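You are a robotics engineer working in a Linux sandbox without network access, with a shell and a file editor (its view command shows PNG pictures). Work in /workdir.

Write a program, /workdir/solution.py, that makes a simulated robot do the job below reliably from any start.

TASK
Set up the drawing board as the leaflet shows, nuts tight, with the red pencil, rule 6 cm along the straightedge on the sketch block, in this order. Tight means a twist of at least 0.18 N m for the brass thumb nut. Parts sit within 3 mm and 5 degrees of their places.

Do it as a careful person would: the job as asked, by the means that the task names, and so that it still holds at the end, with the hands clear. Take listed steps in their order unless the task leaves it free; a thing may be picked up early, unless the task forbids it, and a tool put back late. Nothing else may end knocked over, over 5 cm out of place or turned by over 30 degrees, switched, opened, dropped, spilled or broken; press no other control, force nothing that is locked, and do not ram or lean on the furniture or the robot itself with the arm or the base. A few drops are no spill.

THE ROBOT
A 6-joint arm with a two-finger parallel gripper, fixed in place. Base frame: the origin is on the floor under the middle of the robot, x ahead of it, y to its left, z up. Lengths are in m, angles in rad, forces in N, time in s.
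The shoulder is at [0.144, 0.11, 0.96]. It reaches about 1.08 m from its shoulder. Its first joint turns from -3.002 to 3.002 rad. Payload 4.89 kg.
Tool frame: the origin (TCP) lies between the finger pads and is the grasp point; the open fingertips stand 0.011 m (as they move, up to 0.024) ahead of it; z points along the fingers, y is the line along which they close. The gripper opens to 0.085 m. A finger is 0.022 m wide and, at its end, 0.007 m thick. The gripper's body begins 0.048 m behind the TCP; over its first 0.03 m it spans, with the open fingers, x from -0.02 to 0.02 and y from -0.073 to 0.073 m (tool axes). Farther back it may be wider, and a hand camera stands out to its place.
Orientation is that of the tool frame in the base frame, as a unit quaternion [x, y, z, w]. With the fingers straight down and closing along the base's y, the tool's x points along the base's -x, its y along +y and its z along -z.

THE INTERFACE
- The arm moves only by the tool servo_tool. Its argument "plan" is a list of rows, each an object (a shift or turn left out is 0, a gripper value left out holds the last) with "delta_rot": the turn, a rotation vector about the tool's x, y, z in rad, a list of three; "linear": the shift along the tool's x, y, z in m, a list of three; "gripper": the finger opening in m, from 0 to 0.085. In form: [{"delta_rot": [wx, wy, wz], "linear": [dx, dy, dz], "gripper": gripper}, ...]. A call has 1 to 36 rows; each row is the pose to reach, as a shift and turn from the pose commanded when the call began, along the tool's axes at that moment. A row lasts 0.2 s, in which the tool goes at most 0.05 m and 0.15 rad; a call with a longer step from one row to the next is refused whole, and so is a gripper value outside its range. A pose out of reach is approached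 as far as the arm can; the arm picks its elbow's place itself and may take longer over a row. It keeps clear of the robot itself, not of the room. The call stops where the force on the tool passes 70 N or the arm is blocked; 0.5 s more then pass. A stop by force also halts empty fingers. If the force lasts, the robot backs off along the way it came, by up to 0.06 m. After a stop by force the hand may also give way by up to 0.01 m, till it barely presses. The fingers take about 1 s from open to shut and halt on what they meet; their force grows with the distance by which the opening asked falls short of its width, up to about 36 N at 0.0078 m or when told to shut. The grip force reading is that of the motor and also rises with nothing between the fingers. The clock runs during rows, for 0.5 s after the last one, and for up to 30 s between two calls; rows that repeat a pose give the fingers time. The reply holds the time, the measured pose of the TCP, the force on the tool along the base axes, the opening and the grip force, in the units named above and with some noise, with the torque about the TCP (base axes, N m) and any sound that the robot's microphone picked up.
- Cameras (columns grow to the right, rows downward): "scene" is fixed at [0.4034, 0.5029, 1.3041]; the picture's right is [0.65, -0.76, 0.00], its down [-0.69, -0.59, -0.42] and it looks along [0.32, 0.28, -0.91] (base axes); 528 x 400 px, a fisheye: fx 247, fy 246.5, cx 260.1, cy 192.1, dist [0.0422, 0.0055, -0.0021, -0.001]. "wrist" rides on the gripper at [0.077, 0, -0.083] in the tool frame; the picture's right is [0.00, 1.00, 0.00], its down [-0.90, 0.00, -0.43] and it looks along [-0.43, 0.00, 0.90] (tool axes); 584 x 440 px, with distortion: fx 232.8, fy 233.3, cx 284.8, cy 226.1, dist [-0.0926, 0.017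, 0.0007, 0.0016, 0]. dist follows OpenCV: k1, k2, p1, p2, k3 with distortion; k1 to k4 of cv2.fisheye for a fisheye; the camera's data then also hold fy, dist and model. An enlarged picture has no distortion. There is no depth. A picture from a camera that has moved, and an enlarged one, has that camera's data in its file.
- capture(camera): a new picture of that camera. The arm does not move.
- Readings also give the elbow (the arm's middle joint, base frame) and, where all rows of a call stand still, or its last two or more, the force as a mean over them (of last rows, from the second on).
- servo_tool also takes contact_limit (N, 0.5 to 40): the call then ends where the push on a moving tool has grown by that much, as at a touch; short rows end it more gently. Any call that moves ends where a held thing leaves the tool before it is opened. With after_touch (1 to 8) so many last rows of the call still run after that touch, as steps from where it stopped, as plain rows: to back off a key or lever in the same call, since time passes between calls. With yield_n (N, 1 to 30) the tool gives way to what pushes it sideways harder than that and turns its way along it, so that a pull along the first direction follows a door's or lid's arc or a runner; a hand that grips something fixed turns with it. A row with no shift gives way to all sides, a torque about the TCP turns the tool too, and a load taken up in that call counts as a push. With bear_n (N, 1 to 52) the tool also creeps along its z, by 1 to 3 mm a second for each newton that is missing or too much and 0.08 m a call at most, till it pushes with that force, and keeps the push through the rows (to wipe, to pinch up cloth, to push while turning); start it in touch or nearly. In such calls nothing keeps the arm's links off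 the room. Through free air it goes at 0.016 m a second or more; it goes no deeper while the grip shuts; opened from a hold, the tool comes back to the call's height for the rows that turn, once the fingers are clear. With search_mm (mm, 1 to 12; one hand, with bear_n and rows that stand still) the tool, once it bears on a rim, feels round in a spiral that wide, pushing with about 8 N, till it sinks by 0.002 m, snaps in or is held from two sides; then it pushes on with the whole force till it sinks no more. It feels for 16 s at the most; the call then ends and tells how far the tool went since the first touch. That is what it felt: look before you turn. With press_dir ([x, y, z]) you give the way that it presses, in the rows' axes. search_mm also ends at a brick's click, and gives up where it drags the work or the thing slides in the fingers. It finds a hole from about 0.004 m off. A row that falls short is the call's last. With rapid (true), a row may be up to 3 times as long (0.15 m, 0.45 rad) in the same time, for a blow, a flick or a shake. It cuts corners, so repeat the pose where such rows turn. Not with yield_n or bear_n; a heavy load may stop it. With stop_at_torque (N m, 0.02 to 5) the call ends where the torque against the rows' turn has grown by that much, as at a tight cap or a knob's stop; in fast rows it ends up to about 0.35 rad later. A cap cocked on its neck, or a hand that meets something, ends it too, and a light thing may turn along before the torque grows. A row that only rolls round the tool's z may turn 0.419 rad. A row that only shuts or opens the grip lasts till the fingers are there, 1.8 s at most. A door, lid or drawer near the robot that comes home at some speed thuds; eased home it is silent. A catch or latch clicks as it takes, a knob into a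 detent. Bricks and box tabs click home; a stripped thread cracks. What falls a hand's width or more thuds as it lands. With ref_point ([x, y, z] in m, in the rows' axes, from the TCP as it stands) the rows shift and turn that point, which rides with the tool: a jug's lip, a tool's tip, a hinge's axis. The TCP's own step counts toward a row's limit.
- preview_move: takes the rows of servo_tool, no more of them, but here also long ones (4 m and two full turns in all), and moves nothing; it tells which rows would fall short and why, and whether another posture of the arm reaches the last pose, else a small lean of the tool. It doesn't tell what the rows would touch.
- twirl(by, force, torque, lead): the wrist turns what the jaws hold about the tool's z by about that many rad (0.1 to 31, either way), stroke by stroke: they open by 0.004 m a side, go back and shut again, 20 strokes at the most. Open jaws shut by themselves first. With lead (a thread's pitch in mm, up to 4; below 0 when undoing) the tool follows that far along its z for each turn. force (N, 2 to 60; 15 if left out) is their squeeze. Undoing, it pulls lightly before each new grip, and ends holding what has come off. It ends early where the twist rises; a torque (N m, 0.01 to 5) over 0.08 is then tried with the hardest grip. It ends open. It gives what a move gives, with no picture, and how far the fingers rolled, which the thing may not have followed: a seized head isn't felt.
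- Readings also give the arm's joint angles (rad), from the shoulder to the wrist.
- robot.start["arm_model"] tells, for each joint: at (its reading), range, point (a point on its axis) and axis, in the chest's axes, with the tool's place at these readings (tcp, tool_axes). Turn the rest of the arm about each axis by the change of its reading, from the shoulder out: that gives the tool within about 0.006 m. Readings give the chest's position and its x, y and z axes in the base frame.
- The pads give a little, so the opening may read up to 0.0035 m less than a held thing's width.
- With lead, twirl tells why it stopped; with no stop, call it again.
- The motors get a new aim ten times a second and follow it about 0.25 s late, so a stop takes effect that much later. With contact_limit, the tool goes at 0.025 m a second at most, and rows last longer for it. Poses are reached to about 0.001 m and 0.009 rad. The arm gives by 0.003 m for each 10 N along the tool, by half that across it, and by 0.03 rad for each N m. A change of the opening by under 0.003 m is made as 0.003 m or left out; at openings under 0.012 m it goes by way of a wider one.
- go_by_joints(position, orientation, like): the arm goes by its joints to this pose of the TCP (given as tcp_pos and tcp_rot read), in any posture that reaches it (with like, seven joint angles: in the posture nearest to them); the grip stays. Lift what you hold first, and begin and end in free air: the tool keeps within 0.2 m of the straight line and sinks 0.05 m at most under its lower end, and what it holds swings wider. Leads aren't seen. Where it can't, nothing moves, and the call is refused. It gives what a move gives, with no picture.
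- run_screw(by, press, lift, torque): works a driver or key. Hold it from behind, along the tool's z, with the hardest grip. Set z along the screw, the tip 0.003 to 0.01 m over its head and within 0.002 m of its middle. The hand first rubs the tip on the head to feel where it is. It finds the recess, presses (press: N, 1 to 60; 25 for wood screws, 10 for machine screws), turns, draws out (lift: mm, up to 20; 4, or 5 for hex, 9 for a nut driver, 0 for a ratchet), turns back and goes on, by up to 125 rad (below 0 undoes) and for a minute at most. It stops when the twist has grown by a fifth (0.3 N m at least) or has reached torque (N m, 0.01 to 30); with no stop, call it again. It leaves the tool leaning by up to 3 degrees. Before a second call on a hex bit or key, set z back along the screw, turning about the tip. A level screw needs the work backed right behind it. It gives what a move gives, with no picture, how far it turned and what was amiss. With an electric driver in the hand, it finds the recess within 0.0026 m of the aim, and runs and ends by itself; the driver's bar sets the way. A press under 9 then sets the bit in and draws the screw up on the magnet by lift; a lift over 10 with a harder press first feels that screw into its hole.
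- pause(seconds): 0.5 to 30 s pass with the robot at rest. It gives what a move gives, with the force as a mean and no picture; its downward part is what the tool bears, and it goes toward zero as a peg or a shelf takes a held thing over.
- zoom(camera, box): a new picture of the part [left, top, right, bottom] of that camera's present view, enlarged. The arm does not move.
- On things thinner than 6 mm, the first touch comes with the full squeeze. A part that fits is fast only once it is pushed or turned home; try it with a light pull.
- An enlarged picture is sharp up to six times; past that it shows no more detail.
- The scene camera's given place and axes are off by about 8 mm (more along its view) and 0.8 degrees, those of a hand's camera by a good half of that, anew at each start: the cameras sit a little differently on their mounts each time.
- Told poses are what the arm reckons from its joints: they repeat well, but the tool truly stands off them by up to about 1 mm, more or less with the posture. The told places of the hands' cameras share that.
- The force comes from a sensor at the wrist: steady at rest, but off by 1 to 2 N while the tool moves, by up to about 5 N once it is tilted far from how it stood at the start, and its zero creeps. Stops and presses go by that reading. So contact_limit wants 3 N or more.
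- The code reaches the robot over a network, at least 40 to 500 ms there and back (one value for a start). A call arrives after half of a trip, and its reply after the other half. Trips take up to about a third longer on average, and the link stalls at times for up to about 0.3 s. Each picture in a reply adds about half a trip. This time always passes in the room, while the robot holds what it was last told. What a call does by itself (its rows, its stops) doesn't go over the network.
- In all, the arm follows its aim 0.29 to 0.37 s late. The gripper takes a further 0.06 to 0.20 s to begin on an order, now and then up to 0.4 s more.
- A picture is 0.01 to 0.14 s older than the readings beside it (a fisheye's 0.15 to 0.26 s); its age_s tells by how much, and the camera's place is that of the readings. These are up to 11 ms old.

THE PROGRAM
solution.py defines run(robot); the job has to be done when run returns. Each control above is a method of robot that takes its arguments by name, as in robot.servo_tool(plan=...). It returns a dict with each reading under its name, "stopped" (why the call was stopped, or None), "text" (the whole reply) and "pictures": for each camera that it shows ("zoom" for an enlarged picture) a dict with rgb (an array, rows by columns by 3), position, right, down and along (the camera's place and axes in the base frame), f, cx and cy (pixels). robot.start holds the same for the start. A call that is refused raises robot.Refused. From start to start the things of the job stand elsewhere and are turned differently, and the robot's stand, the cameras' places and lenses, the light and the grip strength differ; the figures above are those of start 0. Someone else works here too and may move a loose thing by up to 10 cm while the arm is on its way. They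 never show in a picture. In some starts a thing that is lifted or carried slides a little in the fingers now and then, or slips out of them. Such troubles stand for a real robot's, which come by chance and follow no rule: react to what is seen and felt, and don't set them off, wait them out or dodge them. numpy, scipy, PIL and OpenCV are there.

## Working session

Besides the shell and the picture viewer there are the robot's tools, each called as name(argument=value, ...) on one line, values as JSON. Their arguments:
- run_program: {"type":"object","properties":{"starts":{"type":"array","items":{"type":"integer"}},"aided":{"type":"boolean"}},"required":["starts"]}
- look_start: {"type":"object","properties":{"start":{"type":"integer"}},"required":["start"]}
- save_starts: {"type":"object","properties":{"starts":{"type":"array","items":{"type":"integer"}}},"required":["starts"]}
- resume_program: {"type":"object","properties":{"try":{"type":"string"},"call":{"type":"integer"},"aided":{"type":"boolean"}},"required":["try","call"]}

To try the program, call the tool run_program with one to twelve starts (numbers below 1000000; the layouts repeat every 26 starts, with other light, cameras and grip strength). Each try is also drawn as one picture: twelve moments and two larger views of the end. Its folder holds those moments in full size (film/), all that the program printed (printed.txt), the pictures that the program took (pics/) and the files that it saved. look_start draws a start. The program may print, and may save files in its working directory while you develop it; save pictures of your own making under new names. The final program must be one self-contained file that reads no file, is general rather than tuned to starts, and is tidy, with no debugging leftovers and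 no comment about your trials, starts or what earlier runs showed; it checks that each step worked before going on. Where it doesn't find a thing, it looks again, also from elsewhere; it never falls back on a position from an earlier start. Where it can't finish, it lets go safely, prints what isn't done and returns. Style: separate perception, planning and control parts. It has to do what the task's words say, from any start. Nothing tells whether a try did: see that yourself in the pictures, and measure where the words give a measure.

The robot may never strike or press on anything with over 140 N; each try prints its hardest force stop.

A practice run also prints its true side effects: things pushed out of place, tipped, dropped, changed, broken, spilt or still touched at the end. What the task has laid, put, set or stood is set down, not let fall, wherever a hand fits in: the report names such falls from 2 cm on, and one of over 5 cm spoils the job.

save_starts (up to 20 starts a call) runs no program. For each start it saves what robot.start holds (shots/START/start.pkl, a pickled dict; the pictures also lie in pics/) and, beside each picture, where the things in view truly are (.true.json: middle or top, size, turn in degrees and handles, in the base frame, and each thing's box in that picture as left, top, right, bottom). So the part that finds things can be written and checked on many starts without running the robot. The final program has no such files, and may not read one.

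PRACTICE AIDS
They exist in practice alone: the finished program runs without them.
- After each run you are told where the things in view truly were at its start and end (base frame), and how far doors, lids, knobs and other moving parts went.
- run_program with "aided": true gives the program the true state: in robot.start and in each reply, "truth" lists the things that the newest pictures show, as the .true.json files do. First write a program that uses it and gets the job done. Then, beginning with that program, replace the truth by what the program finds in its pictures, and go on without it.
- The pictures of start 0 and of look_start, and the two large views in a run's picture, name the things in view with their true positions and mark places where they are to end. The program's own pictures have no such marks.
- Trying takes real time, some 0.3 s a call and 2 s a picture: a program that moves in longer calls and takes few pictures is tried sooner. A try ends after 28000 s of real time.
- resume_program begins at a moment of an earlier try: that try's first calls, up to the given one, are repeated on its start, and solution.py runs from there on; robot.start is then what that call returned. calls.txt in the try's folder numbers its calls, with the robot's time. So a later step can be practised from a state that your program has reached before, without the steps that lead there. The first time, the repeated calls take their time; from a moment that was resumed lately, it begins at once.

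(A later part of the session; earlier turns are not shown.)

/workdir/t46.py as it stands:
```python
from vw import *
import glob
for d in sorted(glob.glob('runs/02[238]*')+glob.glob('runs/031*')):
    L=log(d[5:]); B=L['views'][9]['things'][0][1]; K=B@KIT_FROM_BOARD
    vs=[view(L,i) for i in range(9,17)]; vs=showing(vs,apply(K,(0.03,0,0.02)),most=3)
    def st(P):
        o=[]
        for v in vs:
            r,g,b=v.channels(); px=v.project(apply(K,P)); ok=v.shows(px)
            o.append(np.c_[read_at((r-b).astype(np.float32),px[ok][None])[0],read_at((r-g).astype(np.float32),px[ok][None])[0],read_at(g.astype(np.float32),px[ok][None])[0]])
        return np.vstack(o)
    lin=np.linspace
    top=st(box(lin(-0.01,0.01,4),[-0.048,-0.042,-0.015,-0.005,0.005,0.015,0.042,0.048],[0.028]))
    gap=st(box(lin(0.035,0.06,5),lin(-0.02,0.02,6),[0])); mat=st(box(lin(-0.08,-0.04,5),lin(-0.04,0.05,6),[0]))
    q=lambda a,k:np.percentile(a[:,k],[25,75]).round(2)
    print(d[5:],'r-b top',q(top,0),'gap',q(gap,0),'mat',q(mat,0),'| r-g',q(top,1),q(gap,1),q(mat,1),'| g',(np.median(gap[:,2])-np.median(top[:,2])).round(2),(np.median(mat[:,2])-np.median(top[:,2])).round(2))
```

```bash
cd /workdir && sed -i 's/            o.append(np.c_/            if ok.any(): o.append(np.c_/' t46.py && python3 t46.py | sed 's/_start//; s/\[//g; s/\]/,/g' | tail -27
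```

```text
02358 r-b top 0.71 0.77, gap 0.48 0.5 , mat 0.41 0.43, | r-g 0.3  0.32, 0.22 0.23, 0.19 0.2 , | g -0.4 -0.13
02359 r-b top 0.74 0.81, gap 0.52 0.55, mat 0.43 0.44, | r-g 0.31 0.35, 0.24 0.26, 0.2  0.21, | g -0.49 0.06
02360 r-b top 0.72 0.79, gap 0.46 0.48, mat 0.4  0.43, | r-g 0.3  0.33, 0.2  0.21, 0.18 0.19, | g -0.4 -0.16
02839 r-b top 0.74 0.84, gap 0.45 0.49, mat 0.43 0.45, | r-g 0.32 0.34, 0.21 0.23, 0.19 0.2 , | g -0.35 -0.13
02840 r-b top 0.72 0.77, gap 0.5  0.53, mat 0.38 0.4 , | r-g 0.29 0.32, 0.22 0.24, 0.17 0.18, | g -0.54 -0.02
02841 r-b top 0.71 0.77, gap 0.42 0.44, mat 0.38 0.4 , | r-g 0.3  0.32, 0.19 0.2 , 0.17 0.19, | g -0.32 -0.14
02842 r-b top 0.76 0.81, gap 0.54 0.57, mat 0.46 0.47, | r-g 0.3  0.33, 0.25 0.27, 0.21 0.22, | g -0.57 -0.04
02843 r-b top 0.7 0.8, gap 0.42 0.44, mat 0.41 0.43, | r-g 0.3  0.33, 0.2  0.21, 0.19 0.2 , | g -0.29 -0.11
02844 r-b top 0.71 0.79, gap 0.41 0.44, mat 0.39 0.42, | r-g 0.3  0.33, 0.19 0.2 , 0.18 0.19, | g -0.32 -0.14
02861 r-b top 0.7  0.76, gap 0.47 0.5 , mat 0.39 0.41, | r-g 0.29 0.32, 0.21 0.22, 0.16 0.18, | g -0.42 -0.04
02862 r-b top 0.69 0.79, gap 0.41 0.43, mat 0.39 0.41, | r-g 0.29 0.32, 0.18 0.19, 0.17 0.18, | g -0.31 -0.11
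02863 r-b top 0.69 0.79, gap 0.43 0.45, mat 0.38 0.41, | r-g 0.32 0.34, 0.2  0.22, 0.19 0.21, | g -0.39 -0.18
02864 r-b top 0.7 0.8, gap 0.45 0.48, mat 0.4  0.42, | r-g 0.31 0.33, 0.2  0.21, 0.18 0.19, | g -0.34 -0.09
02878 r-b top 0.7  0.76, gap 0.46 0.49, mat 0.38 0.39, | r-g 0.29 0.31, 0.2  0.21, 0.17 0.18, | g -0.36 -0.06
02879 r-b top 0.74 0.81, gap 0.57 0.61, mat 0.42 0.45, | r-g 0.32 0.35, 0.28 0.29, 0.21 0.23, | g -0.58 -0.12
03166 r-b top 0.69 0.78, gap 0.4  0.43, mat 0.4  0.42, | r-g 0.3  0.33, 0.19 0.2 , 0.18 0.2 , | g -0.32 -0.09
03168 r-b top 0.69 0.77, gap 0.41 0.43, mat 0.39 0.4 , | r-g 0.29 0.32, 0.18 0.2 , 0.17 0.18, | g -0.32 -0.11
03170 r-b top 0.72 0.8 , gap 0.43 0.46, mat 0.4  0.42, | r-g 0.3  0.33, 0.19 0.2 , 0.18 0.18, | g -0.32 -0.12
03180 r-b top 0.66 0.74, gap 0.45 0.52, mat 0.33 0.37, | r-g 0.3  0.33, 0.21 0.24, 0.17 0.19, | g -0.49 -0.18
03181 r-b top 0.7 0.8, gap 0.48 0.52, mat 0.4  0.42, | r-g 0.3  0.33, 0.2  0.22, 0.17 0.19, | g -0.39 -0.14
03182 r-b top 0.74 0.8 , gap 0.57 0.6 , mat 0.4  0.42, | r-g 0.31 0.33, 0.25 0.27, 0.17 0.19, | g -0.57 -0.1
03183 r-b top 0.73 0.78, gap 0.49 0.51, mat 0.42 0.44, | r-g 0.3  0.32, 0.23 0.23, 0.2  0.21, | g -0.31 -0.14
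03184 r-b top 0.72 0.8 , gap 0.49 0.54, mat 0.42 0.44, | r-g 0.31 0.33, 0.22 0.25, 0.19 0.2 , | g -0.46 -0.2
03185 r-b top 0.7  0.82, gap 0.42 0.44, mat 0.41 0.43, | r-g 0.3  0.33, 0.19 0.2 , 0.18 0.19, | g -0.29 -0.13
03186 r-b top 0.74 0.8 , gap 0.44 0.49, mat 0.4  0.44, | r-g 0.3  0.32, 0.18 0.21, 0.17 0.19, | g -0.4 -0.2
03189 r-b top 0.71 0.81, gap 0.42 0.45, mat 0.43 0.44, | r-g 0.3  0.33, 0.2  0.21, 0.2  0.21, | g -0.29 -0.14
03190 r-b top 0.71 0.81, gap 0.44 0.47, mat 0.42 0.44, | r-g 0.3  0.33, 0.21 0.22, 0.19 0.21, | g -0.31 -0.11
```

```bash
cd /workdir && wc -l src/*.py && cat src/a_head.py src/b_kit.py
```

```text
  111 src/a_head.py
  216 src/b_kit.py
  588 src/c_see.py
  357 src/d_plan.py
  147 src/e_control.py
  471 src/f_job.py
  103 src/z_dev.py
 1993 total
"""Sets up the drawing board as its leaflet shows and rules a line on the sketch block.

The parts of this file: geometry, perception (pictures to poses), planning (poses to
grasps and paths), control (moves and touches) and the job itself.
Lengths are in m, angles in rad, forces in N. A pose is a 4 x 4 matrix in the base frame.
"""
import collections
import functools
import itertools

import cv2
import numpy as np
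from scipy.linalg import block_diag
from scipy.optimize import least_squares
from scipy.spatial import ConvexHull
from scipy.spatial.transform import Rotation

# ======================================================================================
# Geometry
# ======================================================================================

EX, EY, UP = np.eye(3)
FINGERS_DOWN = np.diag([-1.0, 1.0, -1.0])


class Trouble(Exception):
    """A step did not go as planned."""


class Blocked(Trouble):
    """A thing is not to be found or got at, which another try seldom changes."""


class Impasse(Exception):
    """The job cannot go on."""


def unit(v):
    v = np.asarray(v, float)
    return v / np.maximum(np.linalg.norm(v, axis=-1, keepdims=True), 1e-12)


def rot(vector):
    return Rotation.from_rotvec(np.array(vector, float)).as_matrix()


def rotvec(matrix):
    return Rotation.from_matrix(np.array(matrix)).as_rotvec()


def wrap(angle):
    return (angle + np.pi) % (2 * np.pi) - np.pi


def angle_between(a, b):
    return float(np.arccos(np.clip(unit(a) @ unit(b), -1, 1)))


def swing(a, b):
    """The smallest turn that takes direction a to direction b."""
    axis = np.cross(a, b)
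    if np.linalg.norm(axis) < 1e-9:
        axis = np.cross(a, EX if abs(unit(a)[0]) < 0.9 else EY)
    return rot(unit(axis) * angle_between(a, b))


def pose(position=(0, 0, 0), turn=None):
    T = np.eye(4)
    T[:3, 3] = position
    if turn is not None:
        T[:3, :3] = turn
    return T


def level_pose(position, yaw):
    return pose(position, rot(UP * yaw))


def inverse(T):
    return pose(-T[:3, :3].T @ T[:3, 3], T[:3, :3].T)


def apply(T, points):
    return np.asarray(points, float) @ T[:3, :3].T + T[:3, 3]


def shifted(T, by):
    return pose(T[:3, 3] + by, T[:3, :3])


def heading(T):
    return float(np.arctan2(T[1, 0], T[0, 0]))


def lean(T):
    """The angle between a thing's own z and the vertical."""
    return angle_between(T[:3, 2], UP)


def tool_turn(yaw, tilt=(0, 0, 0)):
    """Fingers down, turned by yaw about the vertical, then tilted by a level rotation vector."""
    return rot(tilt) @ rot(UP * yaw) @ FINGERS_DOWN


def tool_yaw(tool):
    turn = tool[:3, :3] @ FINGERS_DOWN
    return np.arctan2(turn[1, 0] - turn[0, 1], turn[0, 0] + turn[1, 1])


def tool_tilt(tool):
    return rotvec(swing(-UP, tool[:3, 2]))


# ======================================================================================
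# Shapes of the kit and of the hand
# ======================================================================================

def box(x, y, z):
    return np.array(list(itertools.product(x, y, z)), float)


def plus_minus(half, middle=0.0):
    return middle - half, middle + half


def turned(*profile, at=(0, 0), sides=32):
    """Corners of a round body, from pairs of height and radius."""
    angles = np.arange(sides) * 2 * np.pi / sides
    return np.array([(at[0] + r * np.cos(a), at[1] + r * np.sin(a), z) for z, r in profile for a in angles])


class Piece:
    """A convex body of one colour, or a flat mark that faces up (1) or down (-1)."""

    def __init__(self, corners, colour=None, facing=0):
        self.corners, self.colour, self.facing = corners, colour, facing
        self.low, self.high = corners.min(0), corners.max(0)

    def planes(self):
        return np.unique(ConvexHull(self.corners).equations.round(6), axis=0)

    def distance(self, points):
        """How far points lie outside; never too much, and below zero within."""
        return (points @ self.planes[:, :3].T + self.planes[:, 3]).max(-1)

    def hides(self, points, eye):
        """Whether the body stands between each point and an eye."""
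        start = points @ self.planes[:, :3].T + self.planes[:, 3] + 0.0003
        slope = (eye - points) @ self.planes[:, :3].T + 1e-12
        crossing = -start / slope
        return np.where(slope < 0, crossing, 0).max(1).clip(0) < np.where(slope > 0, crossing, 1).min(1)

    def skin(self, spacing):
        """Points all over the surface."""
        points = []
        for a, b, c in self.corners[ConvexHull(self.corners).simplices]:
            n = int(max(np.linalg.norm(e) for e in (a - b, b - c, c - a)) / spacing) + 1
            i, j = np.array([(i, j) for i in range(n + 1) for j in range(n + 1 - i)]).T / n
            points.append(a + np.outer(i, b - a) + np.outer(j, c - a))
        points = np.vstack([self.corners] + points)
        _, first = np.unique((points / spacing).round(), axis=0, return_index=True)
        return points[np.union1d(first, np.arange(len(self.corners)))]


class Shape:
    """A kind of thing. The first piece is the one by which it is found.

    A round thing has its axis along z; a flat one is long in y and gripped across x.
    width: what the fingers read on it; face: where the pads can bear, as a box in its middle
    plane; holds: pairs of a point to grip at and how far the fingertips pass it.
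    """

    def __init__(self, name, pieces, count=1, is_round=False, width=None, face=None, holds=()):
        self.name, self.pieces, self.count, self.is_round = name, pieces, count, is_round
        self.width, self.holds = width, holds
        self.solids = [piece for piece in pieces if not piece.facing]
        self.corners = np.vstack([piece.corners for piece in pieces])
        self.middle, self.height = (pieces[0].low + pieces[0].high) / 2, self.corners[:, 2].max()
        self.size = np.ptp(self.corners, axis=0).max()
        if face is not None:
            self.face = box([0], *(np.arange(low, high + 1e-6, 0.001) for low, high in face))

    def skin(self):
        return np.vstack([piece.skin(0.008) for piece in self.solids])


class Thing:
    """A shape at a pose; fitted once it is seen to sit at its place on the board."""

    def __init__(self, shape, at):
        self.shape, self.at, self.fitted = shape, at, False

    @property
    def middle(self):
        return apply(self.at, self.shape.middle)

    @property
    def corners(self):
        return apply(self.at, self.shape.corners)

    @property
    def skin(self):
        return apply(self.at, self.shape.skin)

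    def width(self, tool=np.eye(4)):
        """What the fingers read on the thing, with the tool at this pose."""
        end_to_end = self.shape.is_round and abs(tool[:3, 1] @ self.at[:3, 2]) > 0.7
        return self.shape.height if end_to_end else self.shape.width

    def moved(self, by):
        return Thing(self.shape, by @ self.at)

    def overturned(self):
        return Thing(self.shape, self.at @ pose(self.shape.middle, rot(EX * np.pi)) @ pose(-self.shape.middle))

    def distance(self, points, within=0.03):
        """How near the nearest of these points comes, up to a bound."""
        local = self.at[:3, :3].T @ points.T - self.at[:3, :3].T @ self.at[:3, 3:]
        low, high = local.min(1), local.max(1)
        for piece in self.shape.solids:
            start, end = piece.low - within, piece.high + within
            if (low < end).all() and (high > start).all():
                near = local[:, ((local > start[:, None]) & (local < end[:, None])).all(0)]
                within = piece.distance(near.T).min(initial=within)
        return within


def mark(radius, height, colour, at=(0, 0), facing=1):
    return Piece(turned((height, radius), at=at), colour, facing)


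LUG_OFFSET, RING_RADIUS = 0.103, 0.0093
STUD_X, STUD_OFFSET, STUD_HEIGHT = 0.105, 0.055, 0.027
BOARD_HEIGHT, MAT_HEIGHT, PAPER_HEIGHT, SPINE_HEIGHT, LUG_HEIGHT = 0.020, 0.009, 0.005, 0.016, 0.010
PLATE_HALF_WIDTH, PIN_LENGTH, HOLDER_HEIGHT, HOLDER_BOTTOM = 0.021, 0.0245, 0.055, (0.1, 0, 0.004)
SIDES = (1, -1)

BOARD = Shape('drawing board', [
    Piece(box((-0.09, 0.13), plus_minus(0.125), (-BOARD_HEIGHT, 0))),
    *(mark(RING_RADIUS, 0, 'red', (0, s * LUG_OFFSET)) for s in SIDES),
    *(mark(0.0037, 0, 'dark', (x, s * LUG_OFFSET)) for x in (-0.03, 0.03, 0.06) for s in SIDES),
    *(Piece(turned((0, 0.0029), (STUD_HEIGHT - 0.001, 0.0029), (STUD_HEIGHT, 0.002), at=(STUD_X, s * STUD_OFFSET),
                   sides=16), 'brass') for s in SIDES)])

BLOCK = Shape('sketch block', [
    Piece(box(plus_minus(0.012), plus_minus(0.08), (0, SPINE_HEIGHT)), 'blue'),
    Piece(box((-0.158, -0.012), plus_minus(0.08), (0, PAPER_HEIGHT)), 'white')],
    width=0.024, face=(plus_minus(0.08), (0.006, SPINE_HEIGHT)),
    holds=[((0, y, 0.012), bite) for y in (0, 0.03, -0.03, 0.06, -0.06) for bite in (0.0045, 0, -0.005)])

STRAIGHTEDGE = Shape('straightedge', [
    Piece(box(plus_minus(0.007), plus_minus(0.06), (0.003, 0.02)), 'warm'),
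    Piece(box(plus_minus(PLATE_HALF_WIDTH), plus_minus(0.09), (0, 0.003)), 'grey'),
    *(Piece(box(plus_minus(0.013), plus_minus(0.013, s * LUG_OFFSET), (0, LUG_HEIGHT)), 'grey') for s in SIDES),
    *(mark(0.0036, LUG_HEIGHT, 'dark', (0, s * LUG_OFFSET)) for s in SIDES)],
    width=0.014, face=(plus_minus(0.06), (0.004, 0.02)),
    holds=[((0, y, 0.012), bite) for y in (0, 0.03, -0.03) for bite in (0.006, 0.001, -0.004)])

NUT = Shape('thumb nut', [
    Piece(turned((0.0035, 0.0127), (0.015, 0.0127)), 'brass'),
    Piece(turned((0, 0.008), (0.0035, 0.008)), 'brass'),
    mark(0.0033, 0.015, 'any'), mark(0.0126, 0.015, 'any'),
    mark(0.0042, 0, 'any', facing=-1), mark(0.0126, 0.0035, 'any', facing=-1)],
    count=2, is_round=True, width=0.026, face=((0, 0), (0.004, 0.015)),
    holds=[((0, 0, 0.009), bite) for bite in (0.005, 0.008, 0.002)])

PEG = Shape('peg', [
    Piece(turned((PIN_LENGTH, 0.0068), (0.0436, 0.0072), (0.0447, 0.0065)), 'brass'),
    Piece(turned((0.0007, 0.0028), (PIN_LENGTH, 0.0028), sides=16), 'brass')],
    count=2, is_round=True, width=0.015, face=((0, 0), (0.031, 0.043)),
    holds=[((0, 0, z), bite) for z in (0.037, 0.033) for bite in (0.008, 0.003, -0.002)])

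PENCIL = Shape('red pencil', [
    Piece(turned((0.025, 0.0055), (0.124, 0.0055), sides=12), 'red'),
    Piece(turned((0, 0.0005), (0.025, 0.005), sides=12)),
    Piece(turned((0.124, 0.0052), (0.131, 0.0046), (0.145, 0.004), sides=12)),
    mark(0.0057, 0.124, 'not red')],
    is_round=True, width=0.011, face=((0, 0), (0.026, 0.123)),
    holds=[((0, 0, z), bite) for z, bite in ((0.102, 0.019), (0.11, 0.019), (0.085, 0.008), (0.085, 0.003),
                                             (0.085, -0.002), (0.055, 0.003), (0.118, 0.003), (0.031, 0.003))])

MAT = Piece(box((-0.14, 0.18), (-0.08, 0.58), (-MAT_HEIGHT, 0)))

KIT = Shape('kit board', [
    Piece(box(plus_minus(0.015), plus_minus(0.055), (0, 0.028)), 'beech'),
    Piece(box(plus_minus(0.022, HOLDER_BOTTOM[0]), plus_minus(0.022), (0, HOLDER_HEIGHT)), 'beech'),
    MAT,
    *(Piece(box(plus_minus(0.027, 0.142), plus_minus(0.006, 0.22 + s * 0.072), (0, 0.008))) for s in SIDES)])

TABLE = Shape('table with the leaflet', [
    Piece(box((-0.6, 0.6), (-0.6, 1.2), (-0.05, -MAT_HEIGHT))),
    Piece(np.vstack([box((0.195, 0.4), (0.005, 0.54), [-MAT_HEIGHT]), box((0.325, 0.4), (0.005, 0.54), [0.26])]))])


def fingertip(opening):
    """How far the fingertips stand ahead of the TCP."""
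    return np.sqrt(0.0567 ** 2 - (opening / 2 - 0.0055) ** 2) - 0.0325


def finger_pieces(opening):
    tip, gap = fingertip(opening), opening / 2
    pieces = []
    for s in SIDES:
        def slab(half, inner, outer, z):
            return box(plus_minus(half), (s * inner, s * outer), [z])
        knuckle = slab(0.019, gap + 0.003, gap + 0.033, tip - 0.048)
        pieces += [Piece(np.vstack([slab(0.011, gap, gap + 0.008, tip), slab(0.011, gap, gap + 0.014, tip - 0.02),
                                    slab(0.011, gap, gap + 0.014, tip - 0.038)])),
                   Piece(np.vstack([slab(0.019, gap + 0.005, gap + 0.022, tip - 0.032), knuckle])),
                   Piece(np.vstack([knuckle, slab(0.019, 0.005, 0.07, -0.06), slab(0.019, 0.005, 0.07, -0.078)]))]
    return pieces


HAND_BODY = [Piece(box(plus_minus(0.02), plus_minus(0.04), (-0.08, -0.048))),
             Piece(turned((-0.066, 0.03), (-0.09, 0.04), (-0.15, 0.042), sides=12)),
             Piece(box((-0.057, 0), plus_minus(0.02), (-0.12, -0.073))),
             Piece(box((0.03, 0.103), plus_minus(0.03), (-0.125, -0.074)))]
WRIST = Piece(turned((-0.15, 0.042), (-0.29, 0.06), sides=12))


@functools.cache
def hand_skin(opening):
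    """Points all over the hand, in the tool frame, too dense for a pencil to pass between them."""
    fingers = [piece.skin(0.004 if k % 3 == 0 else 0.006) for k, piece in enumerate(finger_pieces(opening))]
    return np.vstack([*fingers, *(piece.skin(0.006) for piece in HAND_BODY), WRIST.skin(0.012)])
```

```bash
cd /workdir && sed -n 1,420p src/c_see.py
```

```text
# ======================================================================================
# Perception
# ======================================================================================

BEECH, FULL = np.exp([0.28, 0, -0.42]), 246
COLOURS = {
    'brass': lambda r, g, b: 2 * g - r - b - 0.40,
    'red': lambda r, g, b: np.minimum(r - g - 0.45, r + b - 2 * g - 0.15),
    'not red': lambda r, g, b: -COLOURS['red'](r, g, b),
    'blue': lambda r, g, b: b - r - 0.15,
    'grey': lambda r, g, b: b - r + 0.22,
    'warm': lambda r, g, b: r - b - 0.30,
    'white': lambda r, g, b: np.minimum(b - r + 0.2, g - np.percentile(g, 95) + 0.6),
    'beech': lambda r, g, b: r - b - 0.57,
}


class Eye:
    """How the wrist camera differs from what is told of it: its seat and its colour cast."""

    def __init__(self):
        self.seat = np.eye(4)
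        self.gains = np.ones(3)


class View:
    """One picture of the wrist camera, with the hand as it stood."""

    def __init__(self, picture, eye, tool, opening):
        self.rgb, self.eye, self.tool, self.opening = picture['rgb'], eye, tool, opening
        left, _, right = np.linalg.svd(np.array([picture[k] for k in ('right', 'down', 'along')]).T)
        self.told = pose(picture['position'], left @ right)
        self.focal = np.array([picture['f'], picture.get('fy', picture['f'])])
        self.middle = np.array([picture['cx'], picture['cy']]) - 0.5
        self.distortion = np.array(picture.get('dist', np.zeros(5)), float)
        self.size = np.array(self.rgb.shape[1::-1])
        self.shades = {}

    @property
    def pose(self):
        return self.told @ self.eye.seat

    def flat(self, points):
        """Points of the room on the plane one unit ahead of the camera."""
        q = apply(inverse(self.pose), points)
        return q[..., :2] / np.maximum(q[..., 2:], 0.005)

    def bend(self, flat):
        k1, k2, p1, p2, k3 = self.distortion
        flat = flat / np.maximum(1, np.linalg.norm(flat, axis=-1, keepdims=True) / 3)
        x, y = flat[..., 0], flat[..., 1]
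        r2 = x * x + y * y
        scale = 1 + r2 * (k1 + r2 * (k2 + r2 * k3))
        bent = np.stack([x * scale + 2 * p1 * x * y + p2 * (r2 + 2 * x * x),
                         y * scale + 2 * p2 * x * y + p1 * (r2 + 2 * y * y)], -1)
        return bent * self.focal + self.middle

    def unbend(self, pixels):
        flat = (np.asarray(pixels, float) - self.middle) / self.focal
        for _ in range(12 if self.distortion.any() else 0):
            flat = flat + (pixels - self.bend(flat)) / self.focal
        return flat

    def project(self, points):
        return self.bend(self.flat(points))

    def rays(self, flat):
        return unit(np.concatenate([flat, np.ones_like(flat[..., :1])], -1)) @ self.pose[:3, :3].T

    def on_level(self, flat, height):
        rays, origin = self.rays(flat), self.pose[:3, 3]
        return origin + rays * (height - origin[2]) / np.minimum(rays[..., 2:], -0.05)

    def frames(self, pixels, border=0):
        return np.all((pixels >= border) & (pixels <= self.size - 1 - border), axis=-1)

    def smooth(self):
        return cv2.GaussianBlur(self.rgb.astype(np.float32), (0, 0), 1.0)

    def channels(self):
        """Logarithms of red, green and blue, free of the cast. What is overexposed is made up as for wood or paper."""
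        r, g, b = np.moveaxis(np.log((self.smooth + 3) * self.eye.gains.astype(np.float32)), -1, 0)
        g = np.where(self.smooth[..., 1] > FULL, np.maximum(g, b), g)
        r = np.where(self.smooth[..., 0] > FULL, np.maximum(r, g + np.clip(0.67 * (g - b), 0, 0.28)), r)
        return r, g, b

    def shade(self, colour):
        """A map that is above zero where the picture has this colour."""
        key = colour, tuple(self.eye.gains)
        if key not in self.shades:
            self.shades[key] = COLOURS[colour](*self.channels()).astype(np.float32)
        return self.shades[key]

    def fingers(self):
        """The pixels that the hand covers."""
        covered = np.zeros(self.rgb.shape[:2], np.uint8)
        for piece in finger_pieces(self.opening):
            flat = self.flat(apply(self.tool, piece.corners))
            loop = flat[cv2.convexHull(flat.astype(np.float32), returnPoints=False)[:, 0]]
            loop = np.linspace(loop, np.roll(loop, -1, 0), 8, endpoint=False, axis=1).reshape(-1, 2)
            cv2.fillPoly(covered, [self.bend(loop).round().astype(np.int32)], 1)
        return covered > 0

    def shows(self, pixels):
        """Whether these pixels are in the picture and free of the hand."""
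        u, v = np.clip(pixels.round().astype(int), 0, self.size - 1).T
        return self.frames(pixels, 3) & ~self.fingers[v, u]


def read_at(image, pixels):
    return cv2.remap(image, pixels.astype(np.float32), None, cv2.INTER_LINEAR, borderMode=cv2.BORDER_REPLICATE)


def outlines(mask, least=8):
    found, _ = cv2.findContours(mask.astype(np.uint8), cv2.RETR_EXTERNAL, cv2.CHAIN_APPROX_NONE)
    return [c[:, 0].astype(float) for c in found if len(c) >= least]


def fit_circle(points):
    """The middle, radius and scatter of a circle through points on a level."""
    mean = points[:, :2].mean(0)
    p = points[:, :2] - mean
    s = np.linalg.lstsq(np.c_[2 * p, np.ones(len(p))], (p ** 2).sum(1), rcond=None)[0]
    radii = np.linalg.norm(p - s[:2], axis=1)
    return mean + s[:2], radii.mean(), radii.std()


def ring_outlines(view):
    """Outlines of the round red marks on wood."""
    wood = view.shade('warm') > 0
    rings = []
    for outline in outlines(view.shade('red') > 0, 12):
        flat = view.unbend(outline)
        _, radius, scatter = fit_circle(view.on_level(flat, view.pose[2, 3] - 1))
        around = 1.6 * outline - 0.6 * outline.mean(0)
        if scatter < 0.16 * radius and view.frames(outline, 2).all():
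            if read_at(wood.astype(np.float32), around[None]).mean() > 0.7:
                rings.append(flat)
    return rings


def ring_pair(view):
    """The outlines of the board's two red rings and the height that their spacing implies."""
    best, least = None, 0.35
    for pair in itertools.combinations(ring_outlines(view), 2):
        (a, size_a, _), (b, size_b, _) = (fit_circle(view.on_level(o, view.pose[2, 3] - 1)) for o in pair)
        drop = 2 * LUG_OFFSET / np.linalg.norm(a - b)
        misfit = max(abs(size * drop / RING_RADIUS - 1) for size in (size_a, size_b))
        if misfit < least:
            best, least = (pair, view.pose[2, 3] - drop), misfit
    return best


def calibrate(eye, views):
    """Finds the camera's seat from views of the rings. Gives the rings' middles and the misfit."""
    pairs = [(view, ring_pair(view)) for view in views]
    pairs = [(view, *found) for view, found in pairs if found]
    if len(pairs) < 4:
        raise Trouble('the red rings are in too few pictures')

    def middles(view, pair, height):
        return np.array([fit_circle(view.on_level(o, height))[0] for o in pair])

    first = middles(*pairs[0])
    pairs = [(view, pair if (middles(view, pair, h)[0] - first.mean(0)) @ (first[0] - first[1]) > 0
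              else pair[::-1], h) for view, pair, h in pairs]

    def misfit(x):
        eye.seat = pose(x[:3], rot(x[3:6]))
        along = LUG_OFFSET * np.array([np.cos(x[9]), np.sin(x[9])])
        errors = [middles(view, pair, x[8]) - [x[6:8] + along, x[6:8] - along] for view, pair, _ in pairs]
        return np.r_[np.ravel(errors) / 0.0002, x[:3] / 0.005, x[3:6] / 0.015]

    across = first[0] - first[1]
    guess = np.r_[np.zeros(6), first.mean(0), pairs[0][2], np.arctan2(across[1], across[0])]
    x = least_squares(misfit, guess, x_scale=0.001, loss='soft_l1', f_scale=2).x
    scatter = 0.0002 * np.sqrt(np.mean(misfit(x)[:-6] ** 2))
    return level_pose(x[6:9], x[9] - np.pi / 2), scatter


def balance(eye, views, board):
    """Takes the colour cast from the bare middle of the board."""
    spots = apply(board, box(np.linspace(-0.06, 0.06, 8), np.linspace(-0.07, 0.07, 8), [0]))
    colour = np.median(np.vstack([read_at(view.smooth, view.project(spots)[None])[0] for view in views]), 0) + 3
    red, green, blue = BEECH * colour[1] / colour
    eye.gains = np.array([min(red, 0.99 / blue) if colour[0] > FULL else red, green, blue])


def silhouette(view, pieces, at, spacing=5):
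    """Points on the outline that pieces of one colour would have, and its normals in the picture."""
    loops = []
    for piece in pieces:
        corners = apply(at, piece.corners)
        flat = view.flat(corners)
        order = cv2.convexHull(flat.astype(np.float32), returnPoints=False)[:, 0]
        edges = np.roll(flat[order], -1, 0) - flat[order]
        loops.append((corners[order], flat[order], edges, unit(edges[:, ::-1] * (1, -1))))
    points, normals = [], []
    for k, (corners, _, edges, outward) in enumerate(loops):
        ends = np.r_[0, np.cumsum(np.linalg.norm(edges, axis=1) + 1e-9)]
        count = int(np.clip(ends[-1] * view.focal[0] / spacing, 12, 160))
        index = np.interp((np.arange(count) + 0.5) * ends[-1] / count, ends, np.arange(len(ends)))
        edge, part = index.astype(int), (index % 1)[:, None]
        on_loop = corners[edge] * (1 - part) + corners[(edge + 1) % len(corners)] * part
        beyond = view.flat(on_loop) + outward[edge] / view.focal[0]
        free = np.ones(count, bool)
        for _, flat, _, other in () if pieces[k].facing else loops[:k] + loops[k + 1:]:
            free &= (beyond @ other.T - (flat * other).sum(1)).max(1) > 0
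        points.append(on_loop[free])
        normals.append(outward[edge][free])
    return np.vstack(points), np.vstack(normals)


def edge_offsets(view, colour, pixels, normals, reach):
    """How many pixels along each normal the colour ends; not a number where it does not.

    'dark' is darker than what lies beyond, and 'any' is any colour but that beyond.
    """
    steps = np.linspace(-1, 1, 25) * reach[:, None]
    line = pixels[:, None] + steps[..., None] * normals[:, None]
    if colour in COLOURS:
        shade = read_at(view.shade(colour), line)
    else:
        logs = np.log(read_at(view.smooth, line) + 5)
        shade = -logs[..., 1] if colour == 'dark' else np.linalg.norm(logs - logs[:, -1:], axis=2)
        low, high = shade.min(1, keepdims=True), shade.max(1, keepdims=True)
        shade = shade - np.maximum((low + high) / 2, low + 0.2)
    inner, outer = shade[:, :-1], shade[:, 1:]
    crossings = steps[:, :-1] + np.diff(steps) * inner / np.maximum(inner - outer, 1e-6)
    crossings[(inner <= 0) | (outer > 0)] = 1e4
    offsets = crossings[np.arange(len(pixels)), np.abs(crossings).argmin(1)]
    found = offsets < 1e3
    steps = np.where(found, offsets, 0)[:, None] + np.arange(-3.5, 4)
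    profile = read_at(view.smooth, pixels[:, None] + steps[..., None] * normals[:, None])
    slope = (np.diff(profile, axis=1) ** 2).sum(2) + 1e-3
    return np.where(found, offsets + slope @ np.arange(-3, 4) / slope.sum(1), np.nan)


def hidden(points, eye, things):
    """Whether any of the things stands between each point and an eye."""
    covered = np.zeros(len(points), bool)
    for thing in things:
        local, seat = apply(inverse(thing.at), points), apply(inverse(thing.at), eye)
        low, high = np.minimum(local.min(0), seat), np.maximum(local.max(0), seat)
        for piece in thing.shape.solids:
            if np.all(piece.low < high) and np.all(piece.high > low):
                covered |= piece.hides(local, seat)
    return covered


def outline_gaps(views, thing, reach, others):
    """For points of a thing's outlines: place, outward direction, gap to the edge seen, size of a pixel."""
    rows = [np.zeros((0, 8))]
    for view, colour in itertools.product(views, dict.fromkeys(p.colour for p in thing.shape.pieces if p.colour)):
        eye = view.pose[:3, 3]
        slant = unit(eye - thing.middle) @ thing.at[:3, 2]
        pieces = [p for p in thing.shape.pieces if p.colour == colour and (not p.facing or p.facing * slant > 0.3)]
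        sharp = np.linalg.norm(eye - thing.middle) < 0.0004 * view.focal[0]
        if not pieces or colour == 'any' and not sharp:
            continue
        points, normals = silhouette(view, pieces, thing.at)
        shown = view.shows(view.project(points))
        if shown.any():
            shown &= ~hidden(points, eye, [thing, *others])
        if not shown.any():
            continue
        points, normals = points[shown], normals[shown]
        flat = view.flat(points)
        pixels = view.bend(flat)
        outward = unit(np.c_[normals, -(normals * flat).sum(1)] @ view.pose[:3, :3].T)
        pixel = 1e-4 / np.maximum(((view.project(points + 1e-4 * outward) - pixels) * normals).sum(1), 1e-3)
        wide, narrow = (np.maximum(span / pixel, 3) for span in (reach, min(reach, 0.003)))
        offsets = edge_offsets(view, colour, pixels, normals, wide if colour in COLOURS else narrow)
        if reach < 0.003 and (thing.shape in (STRAIGHTEDGE, PENCIL) or sharp and thing.shape.is_round):
            offsets = np.where(np.isnan(offsets), edge_offsets(view, 'any', pixels, normals, narrow), offsets)
        rows.append(np.c_[points, outward, offsets * pixel, pixel])
    rows = np.vstack(rows)
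    return rows[:, :3], rows[:, 3:6], rows[:, 6], rows[:, 7]


def support(views, thing, others=()):
    """The share of a thing's outlines that lies on edges of its colours."""
    _, _, gaps, pixel = outline_gaps(views, thing, 0.001, others)
    return float(np.nansum(np.exp(-0.5 * (gaps / (0.0004 + 0.7 * pixel)) ** 2)) / max(len(gaps), 15))


def fit(views, guess, others=(), reach=0.006, shift=0.02, turn=0.5, frame=None):
    """Moves a thing till its outlines lie on the edges seen. Gives it and its support.

    shift and turn tell how far the guess may be off, along and about the axes of a frame, by default at its middle.
    """
    thing, frame = Thing(guess.shape, guess.at), pose(guess.middle) if frame is None else frame
    axes, pivot = frame[:3, :3], apply(inverse(guess.at), frame[:3, 3])
    doubt = np.r_[np.broadcast_to(shift, 3), np.broadcast_to(turn, 3), 0.0003]
    prior = block_diag(axes.T, axes.T, 1) / doubt[:, None]
    for stage in np.repeat(np.geomspace(reach, 0.001, 4), 2):
        points, outward, gaps, pixel = outline_gaps(views, thing, stage, others)
        seen = np.isfinite(gaps)
        if seen.sum() < 6:
            return thing, 0.0
        points, outward, gaps, pixel = points[seen], outward[seen], gaps[seen], pixel[seen]
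        middle = apply(thing.at, pivot)
        slopes = np.c_[outward, np.cross(points - middle, outward), np.ones(len(gaps))]
        gone = np.r_[middle - frame[:3, 3], rotvec(thing.at[:3, :3] @ guess.at[:3, :3].T), 0]
        step = np.zeros(7)
        for _ in range(3):
            outlying = np.hypot(1, (gaps - slopes @ step) / (0.3 * stage + 0.3 * pixel))
            weights = 1 / (0.0008 + pixel) / outlying ** 1.5
            step = np.linalg.lstsq(np.vstack([slopes * weights[:, None], prior]),
                                   np.r_[gaps * weights, -prior @ gone], rcond=None)[0]
        thing.at = pose(middle + step[:3], rot(step[3:6])) @ shifted(thing.at, -middle)
    return thing, support(views, thing, others)


def patches(view, colour, height, length, width):
    """The middle and the two ends, as rays, of each patch of a colour that is about so long and wide."""
    mask = (view.shade(colour) > 0) & ~view.fingers
    mask = cv2.morphologyEx(mask.astype(np.uint8), cv2.MORPH_OPEN, np.ones((3, 3), np.uint8))
    count, labels, stats, _ = cv2.connectedComponentsWithStats(mask, connectivity=4)
    found = []
    for k in np.flatnonzero((stats[:count, 4] > 15) & (stats[:count, 4] < 0.1 * mask.size)):
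        spots = view.on_level(view.unbend(np.argwhere(labels == k)[:, ::-1]), height)
        spread, directions = np.linalg.eigh(np.cov(spots[:, :2].T))
        across, along = np.sqrt(12 * np.maximum(spread, 0))
        if length[0] < along < length[1] and width[0] < across < width[1]:
            found.append((spots.mean(0), np.r_[directions[:, 1], 0]))
    return found


def sightings(views, colour, heights, length, width, slack):
    """Places where two views agree on such a patch, the best agreed first, each with the way it lies."""
    seen = [[(view.pose[:3, 3], unit(spot - view.pose[:3, 3]), way)
             for spot, way in patches(view, colour, heights[0] + 0.02, length, width)] for view in views]
    found = []
    for one, other in itertools.combinations(seen, 2):
        for (a, ray_a, way), (b, ray_b, _) in itertools.product(one, other):
            if angle_between(ray_a, ray_b) > 0.2:
                s, t = np.linalg.lstsq(np.c_[ray_a, -ray_b], b - a, rcond=None)[0]
                near_a, near_b = a + s * ray_a, b + t * ray_b
                if np.linalg.norm(near_a - near_b) < slack and heights[0] < near_a[2] < heights[1]:
                    found.append(((near_a + near_b) / 2, way))
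    groups = []
    while found:
        spots = np.array([spot for spot, _ in found])
        near = np.linalg.norm(spots[:, None] - spots, axis=2) < 2 * slack
        best = near.sum(1).argmax()
        groups.append((np.median(spots[near[best]], 0), found[best][1]))
        found = [f for f, taken in zip(found, near[best]) if not taken]
    return groups


def attitudes(shape, way):
    """The turns in which a thing may be found, the likeliest first."""
    if not shape.is_round:
        return [rot(UP * (np.arctan2(way[1], way[0]) + s * np.pi / 2)) for s in SIDES]
    if shape is PENCIL:
        return [np.eye(3), swing(UP, way), swing(UP, -way)]
    around = [rot(UP * a) @ way for a in np.arange(6) * np.pi / 3]
    tilts = (0.7, 1.5, 2.4) if shape is NUT else (1.45,)
    return [np.eye(3), rot(EX * np.pi)] + [rot(np.cross(UP, side) * tilt) for tilt in tilts for side in around]


def identify(views, shapes, spot, way, others, enough):
    """The thing of one of these shapes that best explains what is seen at a spot, and its support."""
    best = None, 0.0
    for rank, turns in enumerate(itertools.zip_longest(*(attitudes(shape, way) for shape in shapes))):
        for shape, turn in zip(shapes, turns):
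            for slide in () if turn is None else (0, 0.0125) if shape is PENCIL else (0,):
                guess = Thing(shape, pose(spot - turn @ (shape.middle + UP * slide), turn))
                thing, share = fit(views, guess, others, 0.006 if shape in (NUT, PEG) else 0.014,
                                   turn=0.5 if shape.is_round else (0.001, 0.001, 0.3) if shape is KIT else 0.2)
                upside_down = lean(thing.at) > 2
                if share > best[1] + (0.08 if upside_down else 0.02 if rank else 0) and not (
                        upside_down and shape is PENCIL):
                    best = thing, share
        if best[1] > enough and best[0].shape.is_round:
            break
    return best


def showing(views, point, others=(), most=4):
    """The views that have a free sight of a point, the nearest first."""
    point = np.array([point])
    free = [v for v in views if v.shows(v.project(point))[0] and not hidden(point, v.pose[:3, 3], others)[0]]
    return sorted(free, key=lambda v: np.linalg.norm(point - v.pose[:3, 3]) / v.focal[0])[:most]


def lead_darkness(views, pencil, others):
    """How much darker than its surroundings the spot is where a pencil's lead would be; middling if it is hidden."""
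    axis, lead, found = pencil.at[:3, 2], apply(pencil.at, (0, 0, 0.0015)), []
    for view in showing(views, lead, others):
        side = unit(np.cross(axis, view.pose[:3, 3] - lead))
        across = np.outer(np.linspace(-0.003, 0.003, 25), side)
        spots = lead + np.linspace(-0.002, 0.002, 9)[:, None, None] * axis + across
        light = cv2.blur(np.log(read_at(view.smooth, view.project(spots)).mean(2) + 5), (1, 3))
        found.append((np.minimum(light[:, :-14], light[:, 14:]) - light[:, 7:-7]).max())
    return np.percentile(found, 25) if found else 0.2


def slipped(held, tool):
    """Where a held thing may have got to by sliding between the pads, or, if it is long, by swinging there."""
    long = held.shape is PENCIL
    swings = [tool @ pose(turn=rot(EY * pitch)) @ inverse(tool) for pitch in ((0, -0.2, 0.2) if long else (0,))]
    return [held.moved(pose(-UP * slide) @ turn) for turn in swings
            for slide in (np.arange(-0.012, 0.05, 0.012) if long else (0, 0.008, 0.018))]


def in_hand(view, held, others):
    """A held thing as a view shows it."""
    long = held.shape is PENCIL
    frame = view.tool if long else pose(held.middle, view.tool[:3, :3])
    seen, share = fit([view], held, others, 0.007, (0.0008, 0.0004, 0.003), (0.002, 0.02, 0.002), frame)
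    if share < (0.92 if long else 0.5):
        across = 0.0006 if long and abs(held.at[:3, 2] @ frame[:3, 0]) < 0.2 else 0.004
        other, rival = max((fit([view], guess, others, 0.012, (across, 0.0004, 0.006), (0.002, 0.3, 0.002), frame)
                            for guess in slipped(held, view.tool)), key=lambda result: result[1])
```

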